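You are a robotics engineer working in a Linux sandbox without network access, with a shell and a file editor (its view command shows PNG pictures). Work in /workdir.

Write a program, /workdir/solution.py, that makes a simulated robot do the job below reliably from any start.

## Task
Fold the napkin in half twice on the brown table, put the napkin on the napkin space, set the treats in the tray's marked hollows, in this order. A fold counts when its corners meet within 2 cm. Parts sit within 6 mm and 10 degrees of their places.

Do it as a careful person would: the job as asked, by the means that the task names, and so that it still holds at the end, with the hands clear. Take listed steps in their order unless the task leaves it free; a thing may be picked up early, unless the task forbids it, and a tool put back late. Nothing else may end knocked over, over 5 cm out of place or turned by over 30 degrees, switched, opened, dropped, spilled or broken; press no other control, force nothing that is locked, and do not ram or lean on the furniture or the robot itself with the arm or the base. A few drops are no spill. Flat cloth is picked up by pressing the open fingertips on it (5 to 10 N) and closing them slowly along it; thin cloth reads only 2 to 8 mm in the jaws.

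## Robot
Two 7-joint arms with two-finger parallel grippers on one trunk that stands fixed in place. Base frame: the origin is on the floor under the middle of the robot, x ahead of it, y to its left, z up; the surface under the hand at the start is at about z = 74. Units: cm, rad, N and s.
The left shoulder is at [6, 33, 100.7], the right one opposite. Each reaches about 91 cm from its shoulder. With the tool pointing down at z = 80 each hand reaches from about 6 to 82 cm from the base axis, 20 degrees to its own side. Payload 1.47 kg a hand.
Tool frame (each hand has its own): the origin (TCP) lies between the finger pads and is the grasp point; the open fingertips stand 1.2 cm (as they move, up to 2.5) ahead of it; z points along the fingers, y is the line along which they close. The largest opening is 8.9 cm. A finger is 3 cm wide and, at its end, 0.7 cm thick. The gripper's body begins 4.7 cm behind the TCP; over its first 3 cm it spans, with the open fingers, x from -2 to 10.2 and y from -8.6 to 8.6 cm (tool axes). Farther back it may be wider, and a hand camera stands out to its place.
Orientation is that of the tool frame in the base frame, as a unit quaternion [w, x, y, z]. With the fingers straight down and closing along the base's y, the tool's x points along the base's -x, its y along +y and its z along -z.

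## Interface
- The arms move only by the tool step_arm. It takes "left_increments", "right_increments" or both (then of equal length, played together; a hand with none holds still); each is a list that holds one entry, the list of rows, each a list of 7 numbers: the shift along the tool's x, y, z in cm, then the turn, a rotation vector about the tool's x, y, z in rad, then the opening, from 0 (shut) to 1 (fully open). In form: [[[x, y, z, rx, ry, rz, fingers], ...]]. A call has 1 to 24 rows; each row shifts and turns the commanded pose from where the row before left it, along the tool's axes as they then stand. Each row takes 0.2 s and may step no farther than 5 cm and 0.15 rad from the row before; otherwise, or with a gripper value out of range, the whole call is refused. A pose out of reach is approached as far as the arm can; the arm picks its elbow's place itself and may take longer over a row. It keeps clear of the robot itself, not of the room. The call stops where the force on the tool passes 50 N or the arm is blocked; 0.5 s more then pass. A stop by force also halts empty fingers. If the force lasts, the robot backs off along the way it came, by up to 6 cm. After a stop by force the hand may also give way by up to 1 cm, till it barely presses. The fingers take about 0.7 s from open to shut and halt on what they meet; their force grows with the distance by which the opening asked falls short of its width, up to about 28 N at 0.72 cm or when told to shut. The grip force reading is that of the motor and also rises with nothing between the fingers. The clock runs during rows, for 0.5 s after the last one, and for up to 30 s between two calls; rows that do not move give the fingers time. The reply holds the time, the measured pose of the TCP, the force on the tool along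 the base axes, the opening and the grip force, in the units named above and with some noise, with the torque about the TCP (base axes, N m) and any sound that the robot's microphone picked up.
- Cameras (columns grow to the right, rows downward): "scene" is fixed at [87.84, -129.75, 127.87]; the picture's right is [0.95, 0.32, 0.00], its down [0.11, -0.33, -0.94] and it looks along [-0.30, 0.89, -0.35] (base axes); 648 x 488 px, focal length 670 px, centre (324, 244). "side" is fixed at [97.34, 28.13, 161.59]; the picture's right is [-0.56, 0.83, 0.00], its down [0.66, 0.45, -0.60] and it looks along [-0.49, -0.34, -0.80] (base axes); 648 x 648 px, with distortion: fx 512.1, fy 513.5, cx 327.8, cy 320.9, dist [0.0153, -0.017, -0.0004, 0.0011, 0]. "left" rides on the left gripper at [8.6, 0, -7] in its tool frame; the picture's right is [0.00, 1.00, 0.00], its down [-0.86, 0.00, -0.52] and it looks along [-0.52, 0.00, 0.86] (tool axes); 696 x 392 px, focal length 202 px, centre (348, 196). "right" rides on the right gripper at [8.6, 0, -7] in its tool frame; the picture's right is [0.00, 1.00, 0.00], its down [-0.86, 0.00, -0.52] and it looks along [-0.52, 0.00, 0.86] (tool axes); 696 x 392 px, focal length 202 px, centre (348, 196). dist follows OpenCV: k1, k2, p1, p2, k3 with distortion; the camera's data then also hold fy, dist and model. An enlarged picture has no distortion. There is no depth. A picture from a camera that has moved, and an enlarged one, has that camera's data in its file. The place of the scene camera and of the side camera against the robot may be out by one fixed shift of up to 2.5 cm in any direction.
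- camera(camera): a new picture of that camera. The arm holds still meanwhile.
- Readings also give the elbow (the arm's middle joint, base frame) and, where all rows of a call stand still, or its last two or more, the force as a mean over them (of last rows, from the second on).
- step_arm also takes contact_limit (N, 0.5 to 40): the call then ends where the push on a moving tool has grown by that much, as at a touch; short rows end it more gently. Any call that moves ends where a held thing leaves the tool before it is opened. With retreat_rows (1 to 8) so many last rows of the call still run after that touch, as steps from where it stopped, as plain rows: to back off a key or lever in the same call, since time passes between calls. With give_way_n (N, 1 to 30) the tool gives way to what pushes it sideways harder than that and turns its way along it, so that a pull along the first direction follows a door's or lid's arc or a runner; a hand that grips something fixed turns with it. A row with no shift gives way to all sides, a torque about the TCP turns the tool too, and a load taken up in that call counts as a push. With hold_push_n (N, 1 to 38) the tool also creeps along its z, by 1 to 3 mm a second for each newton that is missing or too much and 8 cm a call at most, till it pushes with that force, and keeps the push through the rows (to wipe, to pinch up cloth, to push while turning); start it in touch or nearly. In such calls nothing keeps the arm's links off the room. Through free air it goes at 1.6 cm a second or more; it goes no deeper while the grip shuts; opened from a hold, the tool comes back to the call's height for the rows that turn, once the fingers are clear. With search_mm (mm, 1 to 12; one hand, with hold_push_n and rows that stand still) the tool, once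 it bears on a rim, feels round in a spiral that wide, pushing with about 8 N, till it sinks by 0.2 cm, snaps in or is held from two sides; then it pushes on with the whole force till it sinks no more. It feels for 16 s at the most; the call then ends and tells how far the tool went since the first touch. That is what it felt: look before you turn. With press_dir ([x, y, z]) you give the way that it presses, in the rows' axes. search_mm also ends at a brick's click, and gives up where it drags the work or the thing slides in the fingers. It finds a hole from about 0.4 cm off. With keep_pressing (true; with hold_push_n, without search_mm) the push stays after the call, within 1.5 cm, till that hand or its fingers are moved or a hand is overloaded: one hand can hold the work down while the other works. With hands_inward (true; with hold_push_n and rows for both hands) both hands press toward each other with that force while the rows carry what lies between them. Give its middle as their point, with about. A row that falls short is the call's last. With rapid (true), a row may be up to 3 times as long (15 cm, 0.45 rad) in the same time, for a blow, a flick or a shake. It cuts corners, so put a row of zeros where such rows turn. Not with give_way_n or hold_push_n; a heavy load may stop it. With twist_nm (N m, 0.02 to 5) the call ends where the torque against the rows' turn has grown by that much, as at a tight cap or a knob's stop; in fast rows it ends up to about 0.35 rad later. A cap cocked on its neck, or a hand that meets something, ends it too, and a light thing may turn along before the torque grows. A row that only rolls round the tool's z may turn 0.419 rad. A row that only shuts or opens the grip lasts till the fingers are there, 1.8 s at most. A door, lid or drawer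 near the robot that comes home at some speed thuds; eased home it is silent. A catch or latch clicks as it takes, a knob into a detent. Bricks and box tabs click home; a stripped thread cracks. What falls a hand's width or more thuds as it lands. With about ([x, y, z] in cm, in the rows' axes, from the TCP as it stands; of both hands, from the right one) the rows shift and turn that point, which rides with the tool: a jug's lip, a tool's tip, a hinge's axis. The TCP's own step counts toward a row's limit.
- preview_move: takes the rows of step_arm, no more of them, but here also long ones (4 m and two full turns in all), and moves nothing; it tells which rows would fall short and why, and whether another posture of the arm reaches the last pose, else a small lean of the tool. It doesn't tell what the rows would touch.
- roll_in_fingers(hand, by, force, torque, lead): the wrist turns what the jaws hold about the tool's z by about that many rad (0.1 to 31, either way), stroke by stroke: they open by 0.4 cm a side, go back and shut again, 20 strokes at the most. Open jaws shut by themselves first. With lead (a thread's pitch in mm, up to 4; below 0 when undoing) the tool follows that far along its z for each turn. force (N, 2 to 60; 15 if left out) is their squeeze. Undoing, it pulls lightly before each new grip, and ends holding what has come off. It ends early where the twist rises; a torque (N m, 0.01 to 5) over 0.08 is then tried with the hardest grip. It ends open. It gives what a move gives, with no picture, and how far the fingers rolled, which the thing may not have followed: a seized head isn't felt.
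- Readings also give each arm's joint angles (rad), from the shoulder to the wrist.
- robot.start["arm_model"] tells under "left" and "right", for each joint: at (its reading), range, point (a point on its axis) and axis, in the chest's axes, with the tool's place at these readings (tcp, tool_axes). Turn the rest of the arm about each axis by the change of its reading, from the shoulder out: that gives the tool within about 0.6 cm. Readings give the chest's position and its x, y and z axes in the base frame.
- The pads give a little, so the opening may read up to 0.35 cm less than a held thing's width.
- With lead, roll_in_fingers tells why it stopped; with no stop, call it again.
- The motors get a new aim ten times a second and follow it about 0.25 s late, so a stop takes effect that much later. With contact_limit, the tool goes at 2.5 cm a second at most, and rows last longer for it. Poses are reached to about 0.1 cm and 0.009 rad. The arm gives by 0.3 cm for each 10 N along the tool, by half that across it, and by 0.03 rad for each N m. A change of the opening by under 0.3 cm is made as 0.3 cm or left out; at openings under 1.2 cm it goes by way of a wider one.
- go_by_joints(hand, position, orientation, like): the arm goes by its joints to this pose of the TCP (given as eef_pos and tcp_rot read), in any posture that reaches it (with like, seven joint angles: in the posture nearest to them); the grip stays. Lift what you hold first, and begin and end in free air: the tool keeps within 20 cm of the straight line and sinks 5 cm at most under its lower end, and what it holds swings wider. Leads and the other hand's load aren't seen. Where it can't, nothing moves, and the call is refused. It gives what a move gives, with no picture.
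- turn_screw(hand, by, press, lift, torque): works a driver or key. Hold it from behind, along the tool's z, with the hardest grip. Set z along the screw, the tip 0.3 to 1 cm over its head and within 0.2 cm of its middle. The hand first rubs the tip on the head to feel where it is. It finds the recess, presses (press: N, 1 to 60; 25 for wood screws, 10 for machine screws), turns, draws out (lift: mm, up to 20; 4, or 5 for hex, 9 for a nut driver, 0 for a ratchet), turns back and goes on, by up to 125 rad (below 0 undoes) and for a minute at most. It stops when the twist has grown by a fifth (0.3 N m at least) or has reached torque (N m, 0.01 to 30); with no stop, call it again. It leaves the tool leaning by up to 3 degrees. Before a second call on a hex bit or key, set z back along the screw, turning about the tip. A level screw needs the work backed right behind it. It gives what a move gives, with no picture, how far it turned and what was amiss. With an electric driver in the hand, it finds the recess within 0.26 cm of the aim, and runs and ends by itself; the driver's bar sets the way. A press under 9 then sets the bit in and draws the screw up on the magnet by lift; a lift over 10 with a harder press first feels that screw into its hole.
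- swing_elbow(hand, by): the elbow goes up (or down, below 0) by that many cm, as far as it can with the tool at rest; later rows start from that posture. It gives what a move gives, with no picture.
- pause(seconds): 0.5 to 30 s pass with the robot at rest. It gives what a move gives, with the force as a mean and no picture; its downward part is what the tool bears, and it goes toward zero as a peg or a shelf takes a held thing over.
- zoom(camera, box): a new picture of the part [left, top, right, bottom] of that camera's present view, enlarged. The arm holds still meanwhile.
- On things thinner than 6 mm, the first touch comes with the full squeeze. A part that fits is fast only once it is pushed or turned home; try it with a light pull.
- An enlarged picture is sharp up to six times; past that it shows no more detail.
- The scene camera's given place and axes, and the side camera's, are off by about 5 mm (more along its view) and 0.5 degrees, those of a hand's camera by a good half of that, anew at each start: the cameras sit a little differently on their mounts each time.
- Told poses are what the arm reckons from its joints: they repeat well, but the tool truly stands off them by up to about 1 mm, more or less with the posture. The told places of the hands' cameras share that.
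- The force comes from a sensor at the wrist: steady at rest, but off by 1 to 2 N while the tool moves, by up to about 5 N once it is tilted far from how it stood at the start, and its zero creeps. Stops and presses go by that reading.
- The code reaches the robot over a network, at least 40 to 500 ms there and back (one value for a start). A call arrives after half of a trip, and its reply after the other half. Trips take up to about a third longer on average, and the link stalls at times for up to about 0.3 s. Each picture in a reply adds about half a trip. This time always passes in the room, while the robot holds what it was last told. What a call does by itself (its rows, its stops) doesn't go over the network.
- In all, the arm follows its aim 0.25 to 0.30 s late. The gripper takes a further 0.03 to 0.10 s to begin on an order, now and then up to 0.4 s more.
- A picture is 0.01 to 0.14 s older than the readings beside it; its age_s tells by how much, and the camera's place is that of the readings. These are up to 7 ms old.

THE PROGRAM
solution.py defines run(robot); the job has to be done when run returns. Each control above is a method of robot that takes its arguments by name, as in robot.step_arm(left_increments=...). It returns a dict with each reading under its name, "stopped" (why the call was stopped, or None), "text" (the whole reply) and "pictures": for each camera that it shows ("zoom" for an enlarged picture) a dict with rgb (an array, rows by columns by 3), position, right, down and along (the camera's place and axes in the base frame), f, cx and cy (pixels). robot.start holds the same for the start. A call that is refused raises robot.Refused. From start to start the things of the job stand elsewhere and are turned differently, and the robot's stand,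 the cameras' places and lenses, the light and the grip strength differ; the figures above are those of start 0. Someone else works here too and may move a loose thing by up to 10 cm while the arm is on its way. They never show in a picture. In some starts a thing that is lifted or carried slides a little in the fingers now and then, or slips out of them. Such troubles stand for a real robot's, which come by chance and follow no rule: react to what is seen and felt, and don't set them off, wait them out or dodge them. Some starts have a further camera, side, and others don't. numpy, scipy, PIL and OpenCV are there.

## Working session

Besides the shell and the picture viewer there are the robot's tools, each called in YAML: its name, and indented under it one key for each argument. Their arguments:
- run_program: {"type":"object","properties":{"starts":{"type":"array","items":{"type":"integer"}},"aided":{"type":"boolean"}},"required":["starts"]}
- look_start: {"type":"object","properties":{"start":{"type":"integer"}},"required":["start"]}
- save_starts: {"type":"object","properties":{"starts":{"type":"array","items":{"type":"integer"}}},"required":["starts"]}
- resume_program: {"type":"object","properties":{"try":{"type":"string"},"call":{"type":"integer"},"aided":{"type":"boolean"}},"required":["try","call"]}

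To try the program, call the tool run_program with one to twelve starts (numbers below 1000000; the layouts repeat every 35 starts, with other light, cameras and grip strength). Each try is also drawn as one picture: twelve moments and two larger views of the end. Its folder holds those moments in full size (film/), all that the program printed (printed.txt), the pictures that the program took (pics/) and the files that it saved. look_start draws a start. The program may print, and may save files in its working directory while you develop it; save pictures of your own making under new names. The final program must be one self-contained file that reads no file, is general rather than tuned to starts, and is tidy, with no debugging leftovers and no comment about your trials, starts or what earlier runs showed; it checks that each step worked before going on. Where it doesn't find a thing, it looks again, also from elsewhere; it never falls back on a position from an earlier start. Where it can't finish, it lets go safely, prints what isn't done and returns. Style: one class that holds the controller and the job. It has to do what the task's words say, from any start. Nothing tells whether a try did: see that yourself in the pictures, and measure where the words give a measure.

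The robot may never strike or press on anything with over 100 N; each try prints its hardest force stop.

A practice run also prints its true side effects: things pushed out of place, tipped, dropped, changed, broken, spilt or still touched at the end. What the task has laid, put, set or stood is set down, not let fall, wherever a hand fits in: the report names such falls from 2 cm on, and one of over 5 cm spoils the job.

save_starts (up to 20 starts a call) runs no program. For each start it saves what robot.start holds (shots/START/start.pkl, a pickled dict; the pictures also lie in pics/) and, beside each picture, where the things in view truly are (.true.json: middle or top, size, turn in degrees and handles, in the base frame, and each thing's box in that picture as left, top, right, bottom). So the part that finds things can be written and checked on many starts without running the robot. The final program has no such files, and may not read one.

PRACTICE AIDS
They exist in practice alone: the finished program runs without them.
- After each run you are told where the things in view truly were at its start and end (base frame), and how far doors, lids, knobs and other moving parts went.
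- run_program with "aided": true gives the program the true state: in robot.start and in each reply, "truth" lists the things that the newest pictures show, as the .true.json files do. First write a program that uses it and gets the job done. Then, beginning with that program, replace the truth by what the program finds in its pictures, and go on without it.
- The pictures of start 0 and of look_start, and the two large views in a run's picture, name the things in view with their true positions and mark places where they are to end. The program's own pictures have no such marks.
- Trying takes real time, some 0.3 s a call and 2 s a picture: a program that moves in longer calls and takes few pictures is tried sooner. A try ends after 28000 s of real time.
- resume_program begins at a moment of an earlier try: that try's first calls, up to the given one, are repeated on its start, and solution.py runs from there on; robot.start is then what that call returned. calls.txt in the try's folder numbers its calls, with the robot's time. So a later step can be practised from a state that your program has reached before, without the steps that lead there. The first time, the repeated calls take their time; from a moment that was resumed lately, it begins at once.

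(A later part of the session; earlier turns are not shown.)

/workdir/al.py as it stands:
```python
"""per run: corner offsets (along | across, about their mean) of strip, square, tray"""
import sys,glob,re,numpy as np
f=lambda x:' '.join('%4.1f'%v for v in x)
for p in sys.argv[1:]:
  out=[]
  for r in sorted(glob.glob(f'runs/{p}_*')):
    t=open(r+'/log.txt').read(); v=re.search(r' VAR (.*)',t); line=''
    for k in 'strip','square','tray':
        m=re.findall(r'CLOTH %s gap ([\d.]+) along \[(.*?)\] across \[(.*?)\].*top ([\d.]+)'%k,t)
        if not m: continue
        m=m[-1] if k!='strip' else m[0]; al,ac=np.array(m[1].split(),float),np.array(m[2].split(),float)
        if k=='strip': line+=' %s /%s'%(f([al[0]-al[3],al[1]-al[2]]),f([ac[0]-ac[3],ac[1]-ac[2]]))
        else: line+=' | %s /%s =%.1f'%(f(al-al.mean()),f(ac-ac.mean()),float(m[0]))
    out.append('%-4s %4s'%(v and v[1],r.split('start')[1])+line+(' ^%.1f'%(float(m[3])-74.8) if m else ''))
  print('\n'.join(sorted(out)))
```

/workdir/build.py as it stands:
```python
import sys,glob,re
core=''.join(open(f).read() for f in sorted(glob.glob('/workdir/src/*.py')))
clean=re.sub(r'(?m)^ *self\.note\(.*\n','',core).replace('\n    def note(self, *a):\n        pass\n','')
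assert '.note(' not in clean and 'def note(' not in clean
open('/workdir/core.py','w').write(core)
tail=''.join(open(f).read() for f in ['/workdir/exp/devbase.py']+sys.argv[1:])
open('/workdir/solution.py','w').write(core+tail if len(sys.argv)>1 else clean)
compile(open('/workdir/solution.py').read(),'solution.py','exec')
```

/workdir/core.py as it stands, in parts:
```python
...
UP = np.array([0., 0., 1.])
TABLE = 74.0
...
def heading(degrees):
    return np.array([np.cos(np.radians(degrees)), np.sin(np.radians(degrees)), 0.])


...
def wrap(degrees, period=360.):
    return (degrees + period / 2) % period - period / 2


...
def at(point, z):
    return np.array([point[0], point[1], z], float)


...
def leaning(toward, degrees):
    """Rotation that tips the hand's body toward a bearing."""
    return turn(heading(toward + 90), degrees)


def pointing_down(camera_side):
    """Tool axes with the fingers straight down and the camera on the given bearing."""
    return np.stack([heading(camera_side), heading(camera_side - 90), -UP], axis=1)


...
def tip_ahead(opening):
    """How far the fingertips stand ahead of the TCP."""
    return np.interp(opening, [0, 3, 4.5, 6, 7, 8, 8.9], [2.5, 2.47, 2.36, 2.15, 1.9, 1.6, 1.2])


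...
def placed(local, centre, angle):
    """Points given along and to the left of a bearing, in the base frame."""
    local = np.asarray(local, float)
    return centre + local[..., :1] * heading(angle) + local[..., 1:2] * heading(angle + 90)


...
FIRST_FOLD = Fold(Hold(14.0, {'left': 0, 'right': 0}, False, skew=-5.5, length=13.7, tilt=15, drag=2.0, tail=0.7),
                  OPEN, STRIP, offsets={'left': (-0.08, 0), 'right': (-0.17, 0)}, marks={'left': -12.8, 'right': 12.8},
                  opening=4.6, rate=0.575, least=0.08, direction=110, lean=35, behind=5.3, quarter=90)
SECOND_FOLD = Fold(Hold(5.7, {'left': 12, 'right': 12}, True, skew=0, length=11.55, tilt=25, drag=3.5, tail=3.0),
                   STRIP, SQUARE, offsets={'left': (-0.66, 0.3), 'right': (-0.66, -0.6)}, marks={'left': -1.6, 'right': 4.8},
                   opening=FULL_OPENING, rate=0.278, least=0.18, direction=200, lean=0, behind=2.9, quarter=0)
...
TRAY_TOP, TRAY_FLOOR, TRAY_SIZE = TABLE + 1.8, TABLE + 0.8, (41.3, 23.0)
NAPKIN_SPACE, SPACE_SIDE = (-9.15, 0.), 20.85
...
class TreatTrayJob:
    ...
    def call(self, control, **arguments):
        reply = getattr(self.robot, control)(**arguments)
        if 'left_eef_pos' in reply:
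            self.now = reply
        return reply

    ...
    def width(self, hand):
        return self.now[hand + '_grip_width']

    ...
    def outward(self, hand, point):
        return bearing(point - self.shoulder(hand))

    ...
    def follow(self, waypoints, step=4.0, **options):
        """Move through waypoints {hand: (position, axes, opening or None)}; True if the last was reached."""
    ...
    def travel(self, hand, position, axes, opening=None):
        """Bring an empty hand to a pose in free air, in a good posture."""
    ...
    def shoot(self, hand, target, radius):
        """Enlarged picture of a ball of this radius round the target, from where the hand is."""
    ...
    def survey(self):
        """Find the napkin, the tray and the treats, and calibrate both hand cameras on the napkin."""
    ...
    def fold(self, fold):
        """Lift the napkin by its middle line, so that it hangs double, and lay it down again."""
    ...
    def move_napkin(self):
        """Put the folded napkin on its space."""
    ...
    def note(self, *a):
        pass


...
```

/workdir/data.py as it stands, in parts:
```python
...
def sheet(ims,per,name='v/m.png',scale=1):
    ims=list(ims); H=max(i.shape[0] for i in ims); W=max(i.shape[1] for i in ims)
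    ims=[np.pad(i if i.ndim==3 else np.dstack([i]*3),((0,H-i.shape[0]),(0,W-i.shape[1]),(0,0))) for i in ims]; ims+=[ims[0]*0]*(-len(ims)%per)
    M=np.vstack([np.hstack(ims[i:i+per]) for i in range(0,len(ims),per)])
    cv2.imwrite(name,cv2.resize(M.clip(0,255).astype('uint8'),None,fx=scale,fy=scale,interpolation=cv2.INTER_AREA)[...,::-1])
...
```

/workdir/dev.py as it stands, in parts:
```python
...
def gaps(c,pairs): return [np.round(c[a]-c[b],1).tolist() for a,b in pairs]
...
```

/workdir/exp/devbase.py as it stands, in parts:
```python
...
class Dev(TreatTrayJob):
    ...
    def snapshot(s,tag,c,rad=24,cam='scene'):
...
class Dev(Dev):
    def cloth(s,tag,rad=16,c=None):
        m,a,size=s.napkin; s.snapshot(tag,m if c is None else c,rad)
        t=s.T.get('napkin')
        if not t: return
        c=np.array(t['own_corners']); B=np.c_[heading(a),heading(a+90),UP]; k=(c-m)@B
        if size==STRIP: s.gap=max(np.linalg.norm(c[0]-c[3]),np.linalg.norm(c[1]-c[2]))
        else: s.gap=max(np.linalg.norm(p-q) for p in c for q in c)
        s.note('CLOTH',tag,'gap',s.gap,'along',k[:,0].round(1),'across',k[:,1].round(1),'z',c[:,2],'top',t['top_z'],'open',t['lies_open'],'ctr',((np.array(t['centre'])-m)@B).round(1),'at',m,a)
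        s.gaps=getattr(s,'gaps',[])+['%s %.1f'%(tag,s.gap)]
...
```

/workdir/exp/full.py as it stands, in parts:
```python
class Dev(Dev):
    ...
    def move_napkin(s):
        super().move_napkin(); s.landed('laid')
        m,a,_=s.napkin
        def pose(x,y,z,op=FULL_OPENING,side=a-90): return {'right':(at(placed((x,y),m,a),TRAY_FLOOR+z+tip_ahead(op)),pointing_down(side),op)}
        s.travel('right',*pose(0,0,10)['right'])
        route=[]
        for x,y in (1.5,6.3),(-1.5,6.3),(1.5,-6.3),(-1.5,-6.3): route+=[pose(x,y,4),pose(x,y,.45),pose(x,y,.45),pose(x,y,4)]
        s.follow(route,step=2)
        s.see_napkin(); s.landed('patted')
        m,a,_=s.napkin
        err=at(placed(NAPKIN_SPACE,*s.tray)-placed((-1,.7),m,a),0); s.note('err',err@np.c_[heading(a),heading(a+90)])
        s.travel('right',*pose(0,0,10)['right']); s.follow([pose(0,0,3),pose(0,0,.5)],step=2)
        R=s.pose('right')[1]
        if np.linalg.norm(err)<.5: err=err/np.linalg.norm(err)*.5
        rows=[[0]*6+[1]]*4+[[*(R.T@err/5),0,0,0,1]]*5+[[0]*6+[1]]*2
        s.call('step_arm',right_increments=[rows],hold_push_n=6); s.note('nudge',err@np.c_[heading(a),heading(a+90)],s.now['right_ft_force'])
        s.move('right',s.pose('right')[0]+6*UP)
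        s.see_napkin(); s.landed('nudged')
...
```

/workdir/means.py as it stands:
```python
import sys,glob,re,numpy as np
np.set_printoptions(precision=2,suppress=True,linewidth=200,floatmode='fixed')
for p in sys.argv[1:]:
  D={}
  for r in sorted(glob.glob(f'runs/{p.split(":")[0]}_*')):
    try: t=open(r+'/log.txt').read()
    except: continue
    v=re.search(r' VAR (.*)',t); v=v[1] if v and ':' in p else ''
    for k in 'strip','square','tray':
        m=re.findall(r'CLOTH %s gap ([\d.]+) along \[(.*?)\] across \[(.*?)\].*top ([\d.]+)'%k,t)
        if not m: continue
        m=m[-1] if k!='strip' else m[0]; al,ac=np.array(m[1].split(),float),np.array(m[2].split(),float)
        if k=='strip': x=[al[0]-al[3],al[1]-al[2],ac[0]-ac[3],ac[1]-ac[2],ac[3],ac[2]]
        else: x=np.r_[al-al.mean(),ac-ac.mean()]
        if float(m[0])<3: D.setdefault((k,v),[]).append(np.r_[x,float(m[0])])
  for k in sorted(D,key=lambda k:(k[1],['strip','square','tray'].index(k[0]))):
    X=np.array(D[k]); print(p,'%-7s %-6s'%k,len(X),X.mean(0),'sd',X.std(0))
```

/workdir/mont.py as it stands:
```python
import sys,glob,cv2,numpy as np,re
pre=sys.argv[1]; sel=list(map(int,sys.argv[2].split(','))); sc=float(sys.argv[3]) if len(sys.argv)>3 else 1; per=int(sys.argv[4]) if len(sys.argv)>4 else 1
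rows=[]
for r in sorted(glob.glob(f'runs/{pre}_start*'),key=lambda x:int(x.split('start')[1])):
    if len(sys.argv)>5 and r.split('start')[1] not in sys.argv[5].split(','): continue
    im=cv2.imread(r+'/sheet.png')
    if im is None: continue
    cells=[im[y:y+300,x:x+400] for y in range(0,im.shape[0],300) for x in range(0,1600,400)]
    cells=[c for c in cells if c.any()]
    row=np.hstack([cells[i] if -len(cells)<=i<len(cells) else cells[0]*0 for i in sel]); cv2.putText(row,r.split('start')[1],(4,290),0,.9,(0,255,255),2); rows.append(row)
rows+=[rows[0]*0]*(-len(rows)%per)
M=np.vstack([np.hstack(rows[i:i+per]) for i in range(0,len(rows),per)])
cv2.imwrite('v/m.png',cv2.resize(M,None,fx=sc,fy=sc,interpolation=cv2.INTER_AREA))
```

View /workdir/v/m.png

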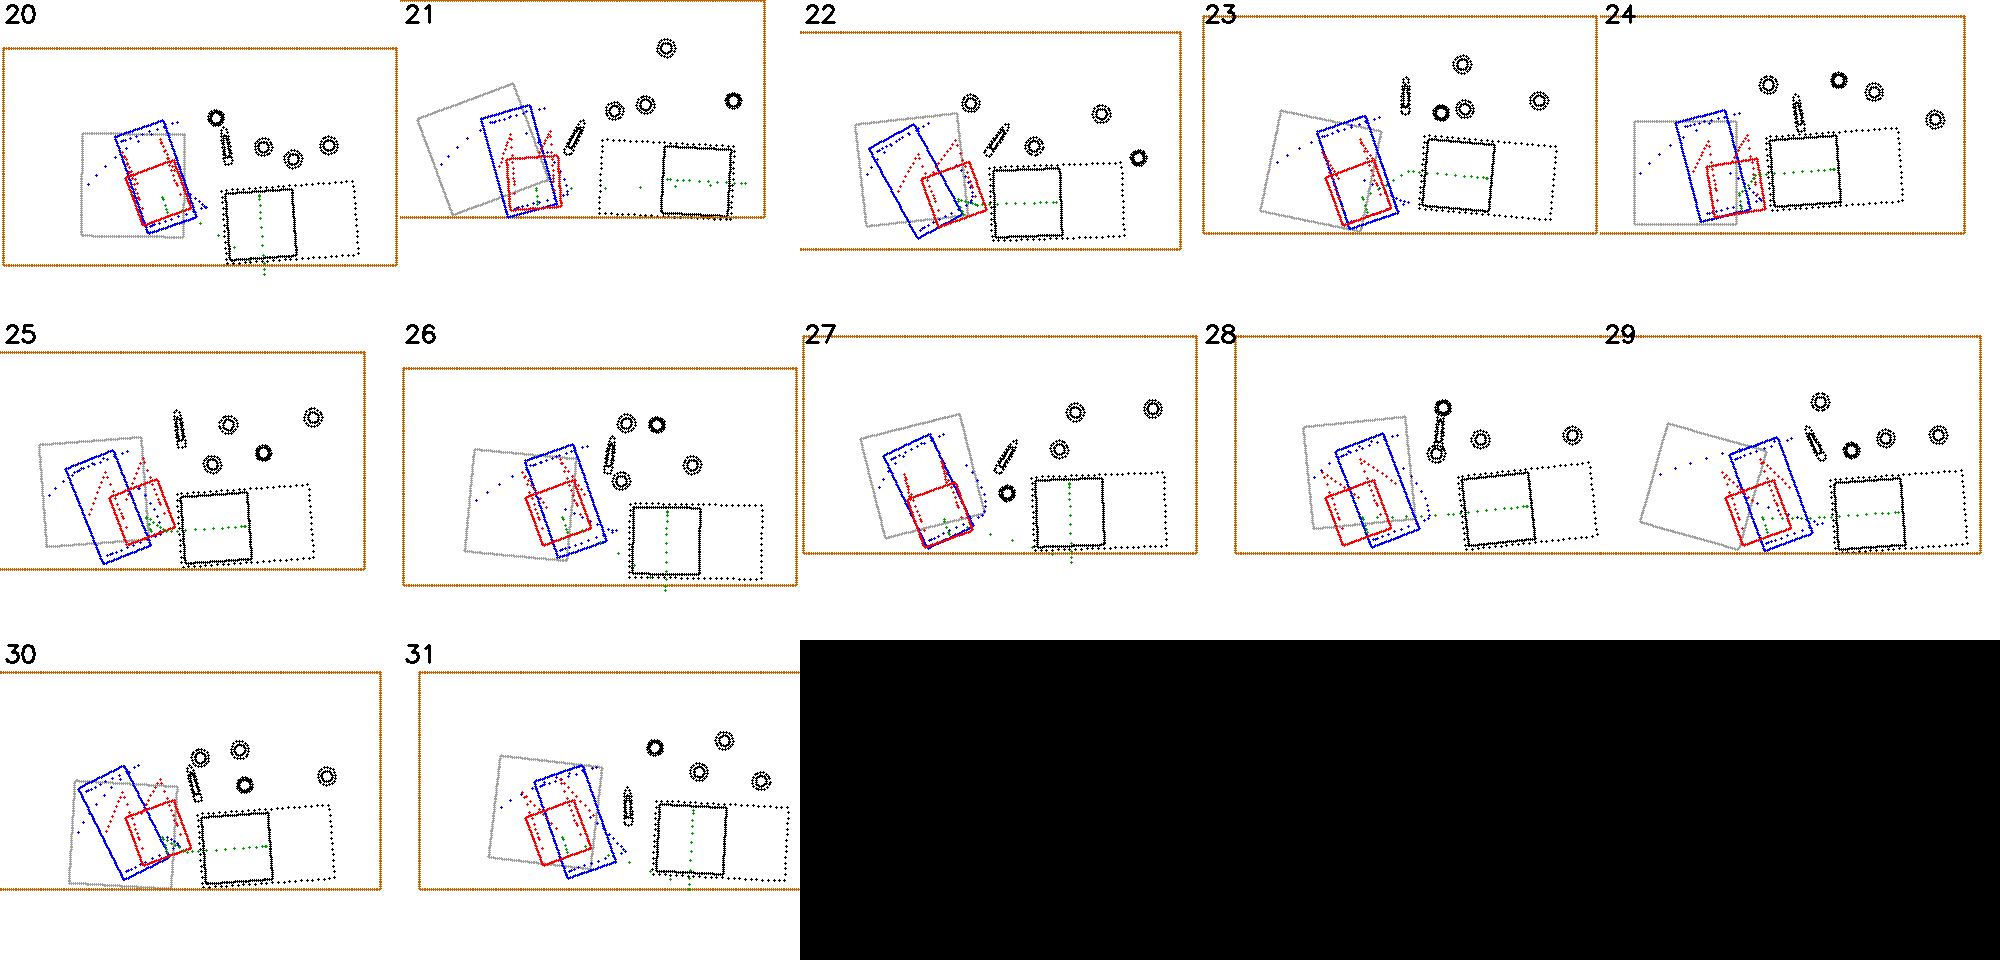

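```bash
cd /workdir
cat > exp/jog.py <<'E'
class Dev(Dev):
    def lead(s,hold,steps): TreatTrayJob.lead(s,hold,steps)
    def corners(s):
        s.call('zoom',camera='scene',box=[0,0,648,488]); return np.array(s.T['napkin']['own_corners'])
    def offs(s,tag,c0,a):
        c=np.array(s.T['napkin']['own_corners']); k=(c-c0)@np.c_[heading(a+45),heading(a+135),UP]
        s.note('JOG',tag,'gap',max(np.linalg.norm(p-q) for p in c for q in c),'tang',k[:,0].round(1),'rad',k[:,1].round(1),'z',k[:,2].round(1))
        s.gaps.append('%s %.1f'%(tag,max(np.linalg.norm(p-q) for p in c for q in c)))
    def close_up(s,tag,c0,a):
        v=s.shoot('right',c0,6); im=cv2.resize(v['rgb'][...,::-1],(533,300),interpolation=cv2.INTER_AREA)[:,66:466].copy()
        cv2.putText(im,tag,(4,16),0,.55,(255,255,0),2); s.sheet.append(im); s.snapshot('',c0,9); s.offs(tag,c0,a)
    def jog(s,lean,depth=2.05,slack=.1):
        m,a,_=s.napkin; in_tray=m[2]>74.5; floor=TRAY_FLOOR if in_tray else TABLE
        c0=at(np.array(s.T['napkin']['own_corners']).mean(0),floor); inward=a-45
        side=min((inward,inward+180),key=lambda b:abs(wrap(b-s.outward('right',c0))))
        axes=leaning(inward,lean)@pointing_down(side); edge=leaning(inward,lean)@heading(inward)
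        lim=np.array([4.4,4.4])
        if in_tray:
            sp=placed(NAPKIN_SPACE,*s.tray); d=a+wrap(s.tray[1]-a,90)
            room=SPACE_SIDE/2-(c0-sp)@np.c_[heading(d+90),heading(d+180)]
            lim=np.minimum(lim,2**.5*(room-.15)+depth-1/np.tan(np.radians(lean))-.7); s.note('room',room,lim)
        def pose(t,rise):
            l=lim+(depth+slack/2-lim)*t; o=l.sum()
            return {'right':(c0+depth*heading(inward)+(l[0]-l[1])/2*heading(a+45)+rise*UP-1.5*edge-tip_ahead(o)*axes[:,2],axes,o)}
        s.travel('right',*pose(0,6)['right']); s.follow([pose(0,.4)],step=1.5); s.close_up('pre',c0,a)
        s.follow([pose(0,.4)]*5+[pose(t,.4) for t in np.linspace(0,1,9)]+[pose(1,.4)]*2,hold_push_n=3,press_dir=(-axes[2]).tolist())
        h=(s.pose('right')[0]-pose(1,0)['right'][0])[2]; s.note('height',h,s.width('right'),s.now['right_ft_force'],s.now['stopped']); s.close_up('in',c0,a)
        s.follow([pose(.7,h+.1),pose(.5,h+.2),pose(.5,h+.2),pose(.5,4)],step=1); s.close_up('post',c0,a)
    def plan_transfer(s,middle,toward):
        global NAPKIN_SPACE
        hold,stages=super().plan_transfer(middle,toward); d=stages[-1][-1][1]
        return hold,stages[:2]+([(t+.6*2**.5*heading(d-45),*r) for t,*r in stages[2]],)
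@guarded
def run(j):
    k=j.start_no>=35; j.note('VAR',int(k)); j.survey(); j.fold(FIRST_FOLD); j.fold(SECOND_FOLD)
    if k: j.jog((0,30)[j.start_no//35%2])
    try: j.move_napkin()
    except Failed as e: print(e)
    j.jog(40); print(*j.gaps)
E
python build.py exp/jog.py
```

```text
(no output)
```

run_program:
  starts: [22,24,26,28,31,27,1352,1393,1361,1389,1356,1394]
  aided: true

```text
start 22: the program ran to its end; ended at 228 s after 94 calls; force stops 0; side effects: none; picture: runs/054_start22/film.png
truly, at the start (base frame, cm): napkin middle [52.0, 27.6, 74.2], its own corners [[34.3, 41.3, 74.0], [37.7, 10.4, 74.0], [69.6, 13.5, 74.1], [66.0, 45.2, 74.0]], 100% lying open; brown table top [61.0, 5.0, 74.0], turned -90.0 degrees; napkin space top [41.6, -8.6, 74.8], turned -88.0 degrees; wooden treat tray middle [41.9, -17.8, 74.9], turned -88.0 degrees; small milk bottle middle [55.6, -43.3, 79.2], turned -176.0 degrees; mince pie middle [72.7, 9.1, 75.4], turned -95.0 degrees; small orange middle [59.3, -10.7, 76.2], turned -115.0 degrees; small apple middle [69.3, -31.8, 76.4], turned -48.0 degrees; carrot middle [61.3, 0.8, 75.1], turned -35.0 degrees
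truly, at the end (base frame, cm): napkin middle [40.8, -9.4, 75.3], its own corners [[47.7, -2.0, 75.1], [46.2, -1.6, 75.5], [47.2, -1.4, 74.9], [48.0, -2.6, 75.2]], 22% lying open; brown table top [61.0, 5.0, 74.0], turned -90.0 degrees; napkin space top [41.6, -8.6, 74.8], turned -88.0 degrees; wooden treat tray middle [41.9, -17.8, 74.9], turned -88.0 degrees; small milk bottle middle [55.6, -43.3, 79.2], turned -176.0 degrees; mince pie middle [72.7, 9.1, 75.4], turned -95.0 degrees; small orange middle [59.3, -10.7, 76.2], turned -115.0 degrees; small apple middle [69.3, -31.8, 76.4], turned -48.0 degrees; carrot middle [61.3, 0.8, 75.1], turned -35.0 degrees
strip 0.2 square 1.7 square 1.7 tray 2.1 pre 2.2 in 1.5 post 2.1

start 24: the program ran to its end; ended at 195 s after 95 calls; force stops 0; side effects: none; picture: runs/054_start24/film.png
truly, at the start (base frame, cm): napkin middle [51.0, 35.8, 74.2], its own corners [[34.9, 51.3, 74.0], [34.9, 20.2, 74.0], [66.9, 19.8, 74.1], [66.9, 51.8, 74.0]], 100% lying open; brown table top [66.0, 10.0, 74.0], turned -90.0 degrees; napkin space top [51.5, -1.7, 74.8], turned -86.0 degrees; wooden treat tray middle [52.1, -10.8, 74.9], turned -86.0 degrees; small milk bottle middle [79.9, -12.1, 79.2], turned -139.0 degrees; mince pie middle [76.1, -23.2, 75.4], turned 170.0 degrees; small orange middle [67.6, -42.3, 76.2], turned -117.0 degrees; small apple middle [78.4, 9.8, 76.4], turned -69.0 degrees; carrot middle [69.5, 0.5, 75.1], turned 9.0 degrees
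truly, at the end (base frame, cm): napkin middle [50.7, -1.8, 75.3], its own corners [[56.6, 6.5, 74.9], [55.6, 6.7, 74.8], [56.4, 6.4, 74.8], [56.7, 5.8, 75.1]], 21% lying open; brown table top [66.0, 10.0, 74.0], turned -90.0 degrees; napkin space top [51.5, -1.7, 74.8], turned -86.0 degrees; wooden treat tray middle [52.1, -10.8, 74.9], turned -86.0 degrees; small milk bottle middle [79.9, -12.1, 79.2], turned -139.0 degrees; mince pie middle [76.1, -23.2, 75.4], turned 170.0 degrees; small orange middle [67.6, -42.3, 76.2], turned -117.0 degrees; small apple middle [78.4, 9.8, 76.4], turned -69.0 degrees; carrot middle [69.5, 0.5, 75.1], turned 9.0 degrees; blue greeting card middle [92.0, 22.0, 79.3], turned -81.0 degrees
strip 0.2 square 1.6 square 1.6 tray 1.5 pre 1.5 in 1.3 post 1.5

start 26: the program ran to its end; ended at 206 s after 95 calls; force stops 0; side effects: none; picture: runs/054_start26/film.png
truly, at the start (base frame, cm): napkin middle [47.2, 24.8, 74.2], its own corners [[32.7, 41.8, 74.0], [29.7, 10.8, 74.0], [61.5, 7.4, 74.1], [64.6, 39.2, 74.0]], 100% lying open; brown table top [56.0, 0.0, 74.0], turned -90.0 degrees; napkin space top [36.0, -20.8, 74.8], turned -91.0 degrees; wooden treat tray middle [35.8, -29.9, 74.9], turned -91.0 degrees; small milk bottle middle [72.2, -17.8, 79.2], turned -147.0 degrees; mince pie middle [54.6, -6.7, 75.4], turned 169.0 degrees; small orange middle [59.6, -28.9, 76.2], turned 14.0 degrees; small apple middle [72.7, -8.3, 76.4], turned -124.0 degrees; carrot middle [62.8, -3.2, 75.1], turned -8.0 degrees
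truly, at the end (base frame, cm): napkin middle [36.7, -21.5, 75.3], its own corners [[29.2, -14.3, 75.2], [30.2, -14.4, 74.9], [29.6, -14.1, 74.8], [30.5, -14.2, 76.1]], 21% lying open; brown table top [56.0, 0.0, 74.0], turned -90.0 degrees; napkin space top [36.0, -20.8, 74.8], turned -91.0 degrees; wooden treat tray middle [35.8, -29.9, 74.9], turned -91.0 degrees; small milk bottle middle [72.2, -17.8, 79.2], turned -147.0 degrees; mince pie middle [54.6, -6.7, 75.4], turned 169.0 degrees; small orange middle [59.6, -28.9, 76.2], turned 14.0 degrees; small apple middle [72.7, -8.3, 76.4], turned -124.0 degrees; carrot middle [62.8, -3.2, 75.1], turned -8.0 degrees
strip 0.4 square 0.8 square 0.8 tray 1.5 pre 1.4 in 1.6 post 1.6

start 28: the program ran to its end; ended at 204 s after 94 calls; force stops 0; side effects: none; picture: runs/054_start28/film.png
truly, at the start (base frame, cm): napkin middle [57.3, 12.7, 74.2], its own corners [[39.7, 26.6, 74.0], [42.9, -4.4, 74.0], [74.7, -1.6, 74.1], [71.5, 30.2, 74.0]], 100% lying open; brown table top [66.0, -10.0, 74.0], turned -90.0 degrees; napkin space top [45.8, -30.8, 74.8], turned -84.0 degrees; wooden treat tray middle [46.8, -39.9, 74.9], turned -84.0 degrees; small milk bottle middle [77.5, -13.5, 79.2], turned -134.0 degrees; mince pie middle [63.2, -11.4, 75.4], turned -149.0 degrees; small orange middle [68.9, -53.9, 76.2], turned 117.0 degrees; small apple middle [67.6, -25.2, 76.4], turned -160.0 degrees; carrot middle [70.3, -12.4, 75.1], turned -5.0 degrees
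truly, at the end (base frame, cm): napkin middle [45.7, -30.9, 75.6], its own corners [[51.6, -23.2, 74.9], [51.0, -22.5, 75.1], [50.9, -22.6, 74.8], [51.7, -23.5, 75.4]], 21% lying open; brown table top [66.0, -10.0, 74.0], turned -90.0 degrees; napkin space top [45.8, -30.8, 74.8], turned -84.0 degrees; wooden treat tray middle [46.8, -39.9, 74.9], turned -84.0 degrees; small milk bottle middle [77.5, -13.5, 79.2], turned -134.0 degrees; mince pie middle [63.2, -11.4, 75.4], turned -149.0 degrees; small orange middle [68.9, -53.9, 76.2], turned 117.0 degrees; small apple middle [67.6, -25.2, 76.4], turned -160.0 degrees; carrot middle [70.3, -12.4, 75.1], turned -5.0 degrees
strip 0.5 square 1.1 square 1.1 tray 1.3 pre 1.3 in 1.1 post 1.3

start 31: the program ran to its end; ended at 236 s after 96 calls; force stops 0; side effects: none; picture: runs/054_start31/film.png
truly, at the start (base frame, cm): napkin middle [51.2, 17.0, 74.2], its own corners [[37.0, 34.3, 74.0], [33.5, 3.4, 74.0], [65.2, -0.7, 74.1], [68.8, 31.1, 74.0]], 100% lying open; brown table top [61.0, -5.0, 74.0], turned -90.0 degrees; napkin space top [42.7, -28.6, 74.8], turned -93.0 degrees; wooden treat tray middle [42.2, -37.7, 74.9], turned -93.0 degrees; small milk bottle middle [71.3, -17.2, 79.2], turned 85.0 degrees; mince pie middle [63.7, -31.0, 75.4], turned 139.0 degrees; small orange middle [60.9, -50.4, 76.2], turned 44.0 degrees; small apple middle [73.5, -38.9, 76.4], turned 166.0 degrees; carrot middle [52.9, -8.8, 75.1], turned 2.0 degrees
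truly, at the end (base frame, cm): napkin middle [43.5, -28.9, 75.4], its own corners [[37.2, -21.9, 75.3], [36.2, -22.7, 75.6], [37.7, -21.7, 74.9], [37.6, -21.7, 75.8]], 20% lying open; brown table top [61.0, -5.0, 74.0], turned -90.0 degrees; napkin space top [42.7, -28.6, 74.8], turned -93.0 degrees; wooden treat tray middle [42.2, -37.7, 74.9], turned -93.0 degrees; small milk bottle middle [71.3, -17.2, 79.2], turned 85.0 degrees; mince pie middle [63.7, -31.0, 75.4], turned 139.0 degrees; small orange middle [60.9, -50.4, 76.2], turned 44.0 degrees; small apple middle [73.5, -38.9, 76.4], turned 166.0 degrees; carrot middle [52.9, -8.8, 75.1], turned 2.0 degrees
strip 0.2 square 2.8 square 2.8 tray 2.3 pre 2.2 in 2.1 post 1.9

start 27: the program ran to its end; ended at 191 s after 95 calls; force stops 0; side effects: none; picture: runs/054_start27/film.png
truly, at the start (base frame, cm): napkin middle [56.3, 24.2, 74.2], its own corners [[36.9, 35.4, 74.0], [44.5, 5.2, 74.0], [75.6, 12.6, 74.1], [67.8, 43.6, 74.0]], 100% lying open; brown table top [66.0, 0.0, 74.0], turned -90.0 degrees; napkin space top [44.8, -21.8, 74.8], turned -88.0 degrees; wooden treat tray middle [45.1, -31.0, 74.9], turned -88.0 degrees; small milk bottle middle [50.8, -2.3, 79.2], turned 56.0 degrees; mince pie middle [64.5, -18.6, 75.4], turned -98.0 degrees; small orange middle [77.2, -47.8, 76.2], turned 60.0 degrees; small apple middle [76.1, -23.6, 76.4], turned 7.0 degrees; carrot middle [62.2, -2.0, 75.1], turned -31.0 degrees
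truly, at the end (base frame, cm): napkin middle [45.3, -22.5, 75.2], its own corners [[38.6, -15.2, 75.3], [37.2, -15.9, 75.4], [38.1, -15.1, 74.8], [38.4, -15.7, 75.6]], 22% lying open; brown table top [66.0, 0.0, 74.0], turned -90.0 degrees; napkin space top [44.8, -21.8, 74.8], turned -88.0 degrees; wooden treat tray middle [45.1, -31.0, 74.9], turned -88.0 degrees; small milk bottle middle [50.8, -2.3, 79.2], turned 56.0 degrees; mince pie middle [64.5, -18.6, 75.4], turned -98.0 degrees; small orange middle [77.2, -47.8, 76.2], turned 60.0 degrees; small apple middle [76.1, -23.6, 76.4], turned 7.0 degrees; carrot middle [62.2, -2.0, 75.1], turned -31.0 degrees
strip 0.3 square 1.7 square 1.7 tray 1.7 pre 1.7 in 1.7 post 1.6

start 1352: the program ran to its end; ended at 194 s after 107 calls; force stops 0; side effects: none; picture: runs/054_start1352/film.png
truly, at the start (base frame, cm): napkin middle [52.0, 27.6, 74.2], its own corners [[34.3, 41.3, 74.0], [37.7, 10.4, 74.0], [69.6, 13.5, 74.1], [66.0, 45.2, 74.0]], 100% lying open; brown table top [61.0, 5.0, 74.0], turned -90.0 degrees; napkin space top [41.6, -8.6, 74.8], turned -88.0 degrees; wooden treat tray middle [41.9, -17.8, 74.9], turned -88.0 degrees; small milk bottle middle [55.6, -43.3, 79.2], turned -176.0 degrees; mince pie middle [72.7, 9.1, 75.4], turned -95.0 degrees; small orange middle [59.3, -10.7, 76.2], turned -115.0 degrees; small apple middle [69.3, -31.8, 76.4], turned -48.0 degrees; carrot middle [61.3, 0.8, 75.1], turned -35.0 degrees
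truly, at the end (base frame, cm): napkin middle [41.0, -9.0, 75.5], its own corners [[46.2, -0.2, 75.0], [46.2, -1.3, 75.1], [46.1, -0.7, 74.8], [47.4, -2.2, 75.1]], 21% lying open; brown table top [61.0, 5.0, 74.0], turned -90.0 degrees; napkin space top [41.6, -8.6, 74.8], turned -88.0 degrees; wooden treat tray middle [41.9, -17.8, 74.9], turned -88.0 degrees; small milk bottle middle [55.6, -43.3, 79.2], turned -176.0 degrees; mince pie middle [72.7, 9.1, 75.4], turned -95.0 degrees; small orange middle [59.3, -10.7, 76.2], turned -115.0 degrees; small apple middle [69.3, -31.8, 76.4], turned -48.0 degrees; carrot middle [61.3, 0.8, 75.1], turned -35.0 degrees
strip 0.5 square 1.6 pre 1.7 in 1.8 post 1.9 square 1.9 tray 2.2 pre 2.2 in 2.1 post 2.3

start 1393: the program ran to its end; ended at 226 s after 105 calls; force stops 0; side effects: none; picture: runs/054_start1393/film.png
truly, at the start (base frame, cm): napkin middle [57.3, 12.7, 74.2], its own corners [[39.7, 26.6, 74.0], [42.9, -4.4, 74.0], [74.7, -1.6, 74.1], [71.5, 30.2, 74.0]], 100% lying open; brown table top [66.0, -10.0, 74.0], turned -90.0 degrees; napkin space top [45.8, -30.8, 74.8], turned -84.0 degrees; wooden treat tray middle [46.8, -39.9, 74.9], turned -84.0 degrees; small milk bottle middle [77.5, -13.5, 79.2], turned -134.0 degrees; mince pie middle [63.2, -11.4, 75.4], turned -149.0 degrees; small orange middle [68.9, -53.9, 76.2], turned 117.0 degrees; small apple middle [67.6, -25.2, 76.4], turned -160.0 degrees; carrot middle [70.3, -12.4, 75.1], turned -5.0 degrees
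truly, at the end (base frame, cm): napkin middle [45.0, -32.0, 75.4], its own corners [[50.5, -23.7, 74.9], [50.0, -23.3, 74.9], [51.1, -23.7, 74.8], [50.9, -24.3, 75.1]], 21% lying open; brown table top [66.0, -10.0, 74.0], turned -90.0 degrees; napkin space top [45.9, -30.8, 74.8], turned -84.0 degrees; wooden treat tray middle [46.8, -39.9, 74.9], turned -84.0 degrees; small milk bottle middle [77.5, -13.5, 79.2], turned -134.0 degrees; mince pie middle [63.2, -11.4, 75.4], turned -149.0 degrees; small orange middle [68.9, -53.9, 76.2], turned 117.0 degrees; small apple middle [67.6, -25.2, 76.4], turned -160.0 degrees; carrot middle [70.3, -12.4, 75.1], turned -5.0 degrees
strip 0.2 square 1.6 pre 1.6 in 1.6 post 1.6 square 1.6 tray 1.4 pre 1.4 in 1.4 post 1.4

start 1361: the program ran to its end; ended at 244 s after 107 calls; force stops 0; side effects: none; picture: runs/054_start1361/film.png
truly, at the start (base frame, cm): napkin middle [51.2, 17.0, 74.2], its own corners [[37.0, 34.3, 74.0], [33.5, 3.4, 74.0], [65.2, -0.7, 74.1], [68.8, 31.1, 74.0]], 100% lying open; brown table top [61.0, -5.0, 74.0], turned -90.0 degrees; napkin space top [42.7, -28.6, 74.8], turned -93.0 degrees; wooden treat tray middle [42.2, -37.7, 74.9], turned -93.0 degrees; small milk bottle middle [71.3, -17.2, 79.2], turned 85.0 degrees; mince pie middle [63.7, -31.0, 75.4], turned 139.0 degrees; small orange middle [60.9, -50.4, 76.2], turned 44.0 degrees; small apple middle [73.5, -38.9, 76.4], turned 166.0 degrees; carrot middle [52.9, -8.8, 75.1], turned 2.0 degrees
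truly, at the end (base frame, cm): napkin middle [43.5, -28.9, 75.2], its own corners [[37.1, -21.1, 75.0], [36.1, -21.5, 74.9], [36.5, -21.4, 74.8], [37.3, -21.5, 75.1]], 21% lying open; brown table top [61.0, -5.0, 74.0], turned -90.0 degrees; napkin space top [42.6, -28.6, 74.8], turned -93.0 degrees; wooden treat tray middle [42.2, -37.7, 74.9], turned -93.0 degrees; small milk bottle middle [71.3, -17.2, 79.2], turned 85.0 degrees; mince pie middle [63.7, -31.0, 75.4], turned 139.0 degrees; small orange middle [60.9, -50.4, 76.2], turned 44.0 degrees; small apple middle [73.5, -38.9, 76.4], turned 166.0 degrees; carrot middle [52.9, -8.8, 75.1], turned 2.0 degrees
strip 0.5 square 1.4 pre 1.4 in 1.3 post 1.5 square 1.5 tray 1.2 pre 1.2 in 2.0 post 1.2

start 1389: the program ran to its end; ended at 209 s after 107 calls; force stops 0; side effects: none; picture: runs/054_start1389/film.png
truly, at the start (base frame, cm): napkin middle [51.0, 35.8, 74.2], its own corners [[34.9, 51.3, 74.0], [34.9, 20.2, 74.0], [66.9, 19.8, 74.1], [66.9, 51.8, 74.0]], 100% lying open; brown table top [66.0, 10.0, 74.0], turned -90.0 degrees; napkin space top [51.5, -1.7, 74.8], turned -86.0 degrees; wooden treat tray middle [52.1, -10.8, 74.9], turned -86.0 degrees; small milk bottle middle [79.9, -12.1, 79.2], turned -139.0 degrees; mince pie middle [76.1, -23.2, 75.4], turned 170.0 degrees; small orange middle [67.6, -42.3, 76.2], turned -117.0 degrees; small apple middle [78.4, 9.8, 76.4], turned -69.0 degrees; carrot middle [69.5, 0.5, 75.1], turned 9.0 degrees
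truly, at the end (base frame, cm): napkin middle [51.0, -2.1, 75.1], its own corners [[58.1, 4.9, 75.0], [57.9, 5.5, 75.0], [57.8, 5.5, 74.8], [58.0, 4.7, 75.0]], 23% lying open; brown table top [66.0, 10.0, 74.0], turned -90.0 degrees; napkin space top [51.5, -1.7, 74.8], turned -86.0 degrees; wooden treat tray middle [52.1, -10.8, 74.9], turned -86.0 degrees; small milk bottle middle [79.9, -12.1, 79.2], turned -139.0 degrees; mince pie middle [76.1, -23.2, 75.4], turned 170.0 degrees; small orange middle [67.6, -42.3, 76.2], turned -117.0 degrees; small apple middle [78.4, 9.8, 76.4], turned -69.0 degrees; carrot middle [69.5, 0.5, 75.1], turned 9.0 degrees; blue greeting card middle [92.0, 22.0, 79.3], turned -81.0 degrees
strip 0.3 square 0.8 pre 0.8 in 1.0 post 0.8 square 0.8 tray 0.8 pre 0.8 in 1.2 post 0.8

start 1356: the program ran to its end; ended at 219 s after 107 calls; force stops 0; side effects: none; picture: runs/054_start1356/film.png
truly, at the start (base frame, cm): napkin middle [47.2, 24.8, 74.2], its own corners [[32.7, 41.8, 74.0], [29.7, 10.8, 74.0], [61.5, 7.4, 74.1], [64.6, 39.2, 74.0]], 100% lying open; brown table top [56.0, 0.0, 74.0], turned -90.0 degrees; napkin space top [36.0, -20.8, 74.8], turned -91.0 degrees; wooden treat tray middle [35.8, -29.9, 74.9], turned -91.0 degrees; small milk bottle middle [72.2, -17.8, 79.2], turned -147.0 degrees; mince pie middle [54.6, -6.7, 75.4], turned 169.0 degrees; small orange middle [59.6, -28.9, 76.2], turned 14.0 degrees; small apple middle [72.7, -8.3, 76.4], turned -124.0 degrees; carrot middle [62.8, -3.2, 75.1], turned -8.0 degrees; blue greeting card middle [82.0, 12.0, 79.3], turned -81.0 degrees
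truly, at the end (base frame, cm): napkin middle [36.4, -21.2, 75.3], its own corners [[29.4, -14.1, 75.5], [29.2, -14.4, 75.5], [29.1, -14.2, 75.0], [29.7, -14.0, 75.5]], 21% lying open; brown table top [56.0, 0.0, 74.0], turned -90.0 degrees; napkin space top [36.0, -20.8, 74.8], turned -91.0 degrees; wooden treat tray middle [35.8, -29.9, 74.9], turned -91.0 degrees; small milk bottle middle [72.2, -17.8, 79.2], turned -147.0 degrees; mince pie middle [54.6, -6.7, 75.4], turned 169.0 degrees; small orange middle [59.6, -28.9, 76.2], turned 14.0 degrees; small apple middle [72.7, -8.3, 76.4], turned -124.0 degrees; carrot middle [62.8, -3.2, 75.1], turned -8.0 degrees
strip 0.2 square 0.3 pre 0.3 in 0.4 post 0.4 square 0.4 tray 0.9 pre 0.9 in 1.2 post 0.7

start 1394: the program ran to its end; ended at 198 s after 106 calls; force stops 0; side effects: none; picture: runs/054_start1394/film.png
truly, at the start (base frame, cm): napkin middle [53.0, 30.2, 74.2], its own corners [[41.7, 49.5, 74.0], [33.3, 19.6, 74.0], [64.0, 10.5, 74.1], [72.6, 41.3, 74.0]], 100% lying open; brown table top [66.0, 5.0, 74.0], turned -90.0 degrees; napkin space top [44.3, -21.8, 74.8], turned -86.0 degrees; wooden treat tray middle [45.0, -30.9, 74.9], turned -86.0 degrees; small milk bottle middle [64.2, -16.1, 79.2], turned 123.0 degrees; mince pie middle [68.0, -26.8, 75.4], turned 23.0 degrees; small orange middle [69.0, -43.3, 76.2], turned 87.0 degrees; small apple middle [79.3, -6.4, 76.4], turned 110.0 degrees; carrot middle [66.4, -4.6, 75.1], turned 27.0 degrees
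truly, at the end (base frame, cm): napkin middle [44.4, -22.6, 75.5], its own corners [[51.5, -16.2, 75.5], [50.7, -16.1, 75.5], [51.7, -16.6, 75.0], [51.8, -16.4, 76.5]], 20% lying open; brown table top [66.0, 5.0, 74.0], turned -90.0 degrees; napkin space top [44.3, -21.8, 74.8], turned -86.0 degrees; wooden treat tray middle [45.0, -30.9, 74.9], turned -86.0 degrees; small milk bottle middle [64.2, -16.1, 79.2], turned 123.0 degrees; mince pie middle [68.0, -26.8, 75.4], turned 23.0 degrees; small orange middle [69.0, -43.3, 76.2], turned 87.0 degrees; small apple middle [79.3, -6.4, 76.4], turned 110.0 degrees; carrot middle [66.4, -4.6, 75.1], turned 27.0 degrees
strip 0.3 square 1.4 pre 1.4 in 1.1 post 1.3 square 1.3 tray 1.6 pre 1.7 in 2.0 post 1.5
```

```bash
cd /workdir; ls runs | grep -c 054; python al.py 054; python means.py 054; grep -h -E "JOG|height|room" runs/054_start{22,31,1352,1393,1361}/log.txt | cut -d' ' -f2-; grep -h -E "mark|pinch|expected|STOP|SHORT" runs/054_start{22,31}/log.txt | cut -c1-200
```

```text
13
0      22  0.1  0.0 /-0.1 -0.1 |  0.1 -0.7 -0.1  0.8 /-0.1 -0.6  0.4  0.2 =1.8 |  0.1 -0.3 -0.4  0.6 / 0.4 -1.2  0.0  0.7 =2.1 ^2.8
0      24  0.1  0.0 / 0.0 -0.2 |  0.0 -0.6 -0.1  0.6 / 0.3 -0.5 -0.1  0.4 =1.6 | -0.1 -0.6  0.1  0.5 / 0.1 -0.7  0.1  0.3 =1.5 ^2.0
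0      26  0.0 -0.1 /-0.2  0.2 | -0.4  0.1 -0.1  0.4 /-0.2  0.0  0.2 -0.1 =0.8 | -0.9  0.6 -0.1  0.3 /-0.4 -0.1  0.3  0.1 =1.5 ^2.1
0      27  0.3  0.0 / 0.0  0.0 |  0.4 -1.1  0.3  0.3 / 0.0 -0.6  0.4  0.0 =1.7 |  0.7 -0.9 -0.0  0.3 / 0.3 -0.5  0.5 -0.2 =1.7 ^2.2
0      28  0.2 -0.2 /-0.5  0.3 |  0.2 -0.4 -0.2  0.5 /-0.2 -0.2  0.2  0.2 =1.1 |  0.2 -0.5 -0.4  0.6 / 0.2 -0.2 -0.2  0.2 =1.3 ^2.9
0      31  0.2  0.1 /-0.2  0.2 |  0.7 -1.4 -0.3  0.9 / 0.7 -0.9 -0.5  0.8 =2.9 |  0.2 -1.1  0.6  0.3 / 0.6 -0.9  0.1  0.3 =2.3 ^2.7
1    1352 -0.5 -0.2 /-0.2  0.3 | -0.7 -0.2 -0.3  1.1 /-0.6  0.3  0.2  0.0 =1.9 | -0.8  0.2 -0.5  1.1 /-0.2 -0.3 -0.4  0.8 =2.2 ^2.2
1    1356  0.0  0.0 / 0.2  0.1 | -0.0 -0.0 -0.1  0.2 /-0.1  0.1  0.0 -0.1 =0.4 |  0.1 -0.2 -0.2  0.2 / 0.1 -0.1  0.0 -0.1 =0.9 ^2.3
1    1361  0.0 -0.1 /-0.4  0.1 |  0.4 -0.7 -0.2  0.6 / 0.3 -0.4 -0.1  0.2 =1.5 |  0.5 -0.7 -0.2  0.5 / 0.3 -0.3  0.2 -0.2 =1.2 ^2.4
1    1389  0.3  0.2 / 0.1 -0.3 |  0.3 -0.4 -0.1  0.4 /-0.0 -0.1  0.4 -0.2 =0.8 |  0.4 -0.3 -0.3  0.3 / 0.3 -0.1 -0.1 -0.0 =0.8 ^1.4
1    1393  0.2  0.1 /-0.2  0.1 | -0.0 -0.8  0.2  0.7 /-0.1 -0.5  0.6  0.1 =1.6 | -0.1 -0.7  0.2  0.6 / 0.0 -0.6  0.5  0.1 =1.4 ^2.9
1    1394  0.1 -0.2 /-0.3  0.2 |  0.4 -0.6 -0.4  0.5 / 0.2 -0.5 -0.0  0.2 =1.3 | -0.2 -0.3  0.4  0.2 / 0.1 -0.9  0.1  0.5 =1.6 ^2.6
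054 strip          12 [ 0.08 -0.03 -0.15  0.07  7.83  7.82  0.32] sd [0.20 0.12 0.19 0.18 0.12 0.17 0.12]
054 square         12 [ 0.12 -0.57 -0.12  0.58  0.02 -0.32  0.15  0.15  1.45] sd [0.37 0.40 0.19 0.26 0.31 0.34 0.30 0.25 0.61]
054 tray           12 [ 0.01 -0.39 -0.08  0.46  0.16 -0.49  0.10  0.22  1.56] sd [0.45 0.45 0.32 0.25 0.25 0.35 0.25 0.33 0.46]
room [4.63 3.63] [4.4 4.4]
JOG pre gap 2.24 tang [ 0.4 -1.1 -0.3  1.1] rad [ 0.2 -0.6  0.3  0.1] z [0.3 0.6 0.1 0.7]
height -0.04 4.12 (1.30 0.20 2.70) None
JOG in gap 1.53 tang [ 0.  -0.6 -0.5  0.5] rad [-0.1 -0.9  0.2 -0.6] z [0.7 1.4 0.3 0.7]
JOG post gap 2.08 tang [ 0.4 -0.9 -0.3  1.1] rad [ 0.1 -0.6  0.2 -0.1] z [0.3 0.7 0.1 0.4]
room [4.05 4.28] [4.4 4.4]
JOG pre gap 2.18 tang [ 0.6 -1.3  0.5  0.5] rad [ 0.2  0.1 -0.3 -0.1] z [0.8 1.5 0.4 0.8]
height 0.01 3.84 (0.60 -0.10 3.00) None
JOG in gap 2.14 tang [-0.3 -1.1  0.9 -0. ] rad [-0.5 -0.3 -0.4 -0.7] z [1.5 0.9 0.4 1.9]
JOG post gap 1.93 tang [ 0.1 -1.2  0.6  0.6] rad [-0.2 -0.1 -0.3 -0.3] z [0.5 0.8 0.1 1. ]
JOG pre gap 1.68 tang [-1.   0.4  0.2  0.5] rad [ 0.1  0.3  0.4 -0.7] z [0.  0.1 0.  0.2]
height 0.13 4.12 (-0.20 -0.60 2.60) None
JOG in gap 1.75 tang [-0.4  0.4  0.2  0.9] rad [-0.1  0.   0.3 -0.9] z [0.2 0.6 0.3 1.2]
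JOG post gap 1.90 tang [-0.7  0.3  0.   0.9] rad [ 0.   0.3  0.3 -0.8] z [0.  0.1 0.  0.4]
room [5.01 3.2 ] [4.4 4.4]
JOG pre gap 2.23 tang [-0.7 -0.1 -0.6  1.4] rad [ 0.4 -0.4  0.1 -0.2] z [0.  0.3 0.  0.4]
height 0.09 4.20 (-2.10 -0.70 3.20) None
JOG in gap 2.10 tang [-1.6 -0.9 -1.3  0.3] rad [ 0.1 -0.7 -0.3 -0.7] z [0.9 0.5 0.  0.5]
JOG post gap 2.33 tang [-1.5 -0.7 -1.2  0.8] rad [ 0.2 -0.5 -0.2 -0.4] z [0.2 0.3 0.  0.3]
JOG pre gap 1.60 tang [-0.2 -0.8  0.6  0.6] rad [-0.   0.4  0.1 -0.4] z [0.6 0.7 0.  0.5]
height -0.09 4.07 (-0.20 -0.40 2.50) None
JOG in gap 1.57 tang [-0.3 -1.1  0.3  0.3] rad [-0.2  0.1  0.2 -0.6] z [0.3 0.1 0.  0.2]
JOG post gap 1.63 tang [-0.3 -1.1  0.4  0.4] rad [-0.2  0.1  0.2 -0.5] z [0.4 0.3 0.  0.4]
room [4.91 3.61] [4.4 4.4]
JOG pre gap 1.45 tang [-0.  -0.9  0.5  0.5] rad [ 0.1  0.1  0.2 -0.3] z [0.6 0.4 0.  0.6]
height -0.08 4.20 (1.00 -0.10 4.00) None
JOG in gap 1.36 tang [-0.1 -0.7  0.3  0.5] rad [-0.1 -0.   0.2 -0.5] z [0.  0.  0.  0.4]
JOG post gap 1.36 tang [-0.1 -0.7  0.4  0.6] rad [-0.1 -0.   0.3 -0.3] z [0.1 0.1 0.  0.3]
JOG pre gap 1.42 tang [ 0.5 -0.8 -0.2  0.5] rad [ 0.   0.2  0.  -0.2] z [0.  0.  0.  0.1]
height 0.01 4.16 (-0.10 0.90 2.40) None
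JOG in gap 1.27 tang [ 0.6 -0.6 -0.1  0.5] rad [-0.1 -0.1  0.1 -0.4] z [0.6 0.3 0.  0.7]
JOG post gap 1.49 tang [ 0.6 -0.7 -0.1  0.7] rad [-0.1  0.1  0.1 -0.4] z [0.  0.  0.  0.1]
room [3.68 4.05] [4.4 4.4]
JOG pre gap 1.21 tang [ 0.5 -0.6 -0.1  0.3] rad [-0.1  0.3  0.3 -0.4] z [0.  0.1 0.  0.2]
height 0.03 3.80 (-1.20 1.20 0.70) None
JOG in gap 1.97 tang [ 0.4 -0.3 -0.2 -0. ] rad [-0.2  0.   0.1 -0.8] z [1.4 0.4 0.1 1.8]
JOG post gap 1.24 tang [ 0.5 -0.5 -0.1  0.4] rad [-0.1  0.3  0.1 -0.5] z [0.2 0.1 0.  0.4]
31|68 mark left ([50.63 40.19 74.  ] [0.12 0.   0.  ])
32|68 mark right ([53.24 15.06 74.  ] [-0.38  0.28  0.  ])
34|77 pinch ((left 0.16) (right 0.16))
44|104 expected-off [0.13 0.3 ] 0.00
50|117 mark left ([48.21 27.24 74.  ] [ 0.32 -0.07  0.  ])
51|117 mark right ([50.39 21.35 74.  ] [ 0.08 -0.04  0.  ])
54|137 pinch ((left 0.23) (right 0.23))
55|141 SHORT {'left': array([-0.1,  0.1, -0.4]), 'right': array([-0. , -0.2, -0.6])} time_s: 141.4 | left_eef_pos: [57.0, 24.8, 89.64] | left_tcp_rot: [0.207, 0.578, 0.781, 0.114] | left_ft_force: [0.
64|162 expected-off [ 0.65 -0.15] 0.00
69|171 expected-off [0.02 0.  ] 0.00
82|207 expected-off [ 1.71 -1.38] 0.00
31|69 mark left ([52.38 29.54 74.  ] [-0.06  0.07  0.  ])
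32|69 mark right ([49.72  4.6  74.  ] [0.4  0.54 0.  ])
34|78 pinch ((left 0.15) (right 0.15))
44|102 expected-off [-0.12  0.1 ] 0.00
50|116 mark left ([48.06 12.01 74.  ] [-0.09 -0.35  0.  ])
51|116 mark right ([50.29  6.48 74.  ] [0.03 0.16 0.  ])
53|124 STOPPED step_arm stopped in row 11 (right hand): the held thing left the tool; the commanded pose is now the measured one time_s: 123.8 | left_eef_pos: [47.7, 16.04, 76.26] | left_tcp_rot: [0.0
55|142 pinch ((left 0.25) (right 0.25))
56|146 SHORT {'left': array([-0.1,  0.1, -0.6]), 'right': array([-0. ,  0. , -0.7])} time_s: 146.0 | left_eef_pos: [57.51, 23.26, 89.48] | left_tcp_rot: [0.205, 0.574, 0.784, 0.117] | left_ft_force: [
65|167 expected-off [0.39 0.04] -4.00
70|176 expected-off [-0.   -0.06] -2.00
84|215 expected-off [ 1.8  -1.14] -2.00
```

```bash
cd /workdir && python mont.py 054 -7,-6,-4,-3,-2 0.9 1 22,31,1352,1393
```

```text
(no output)
```

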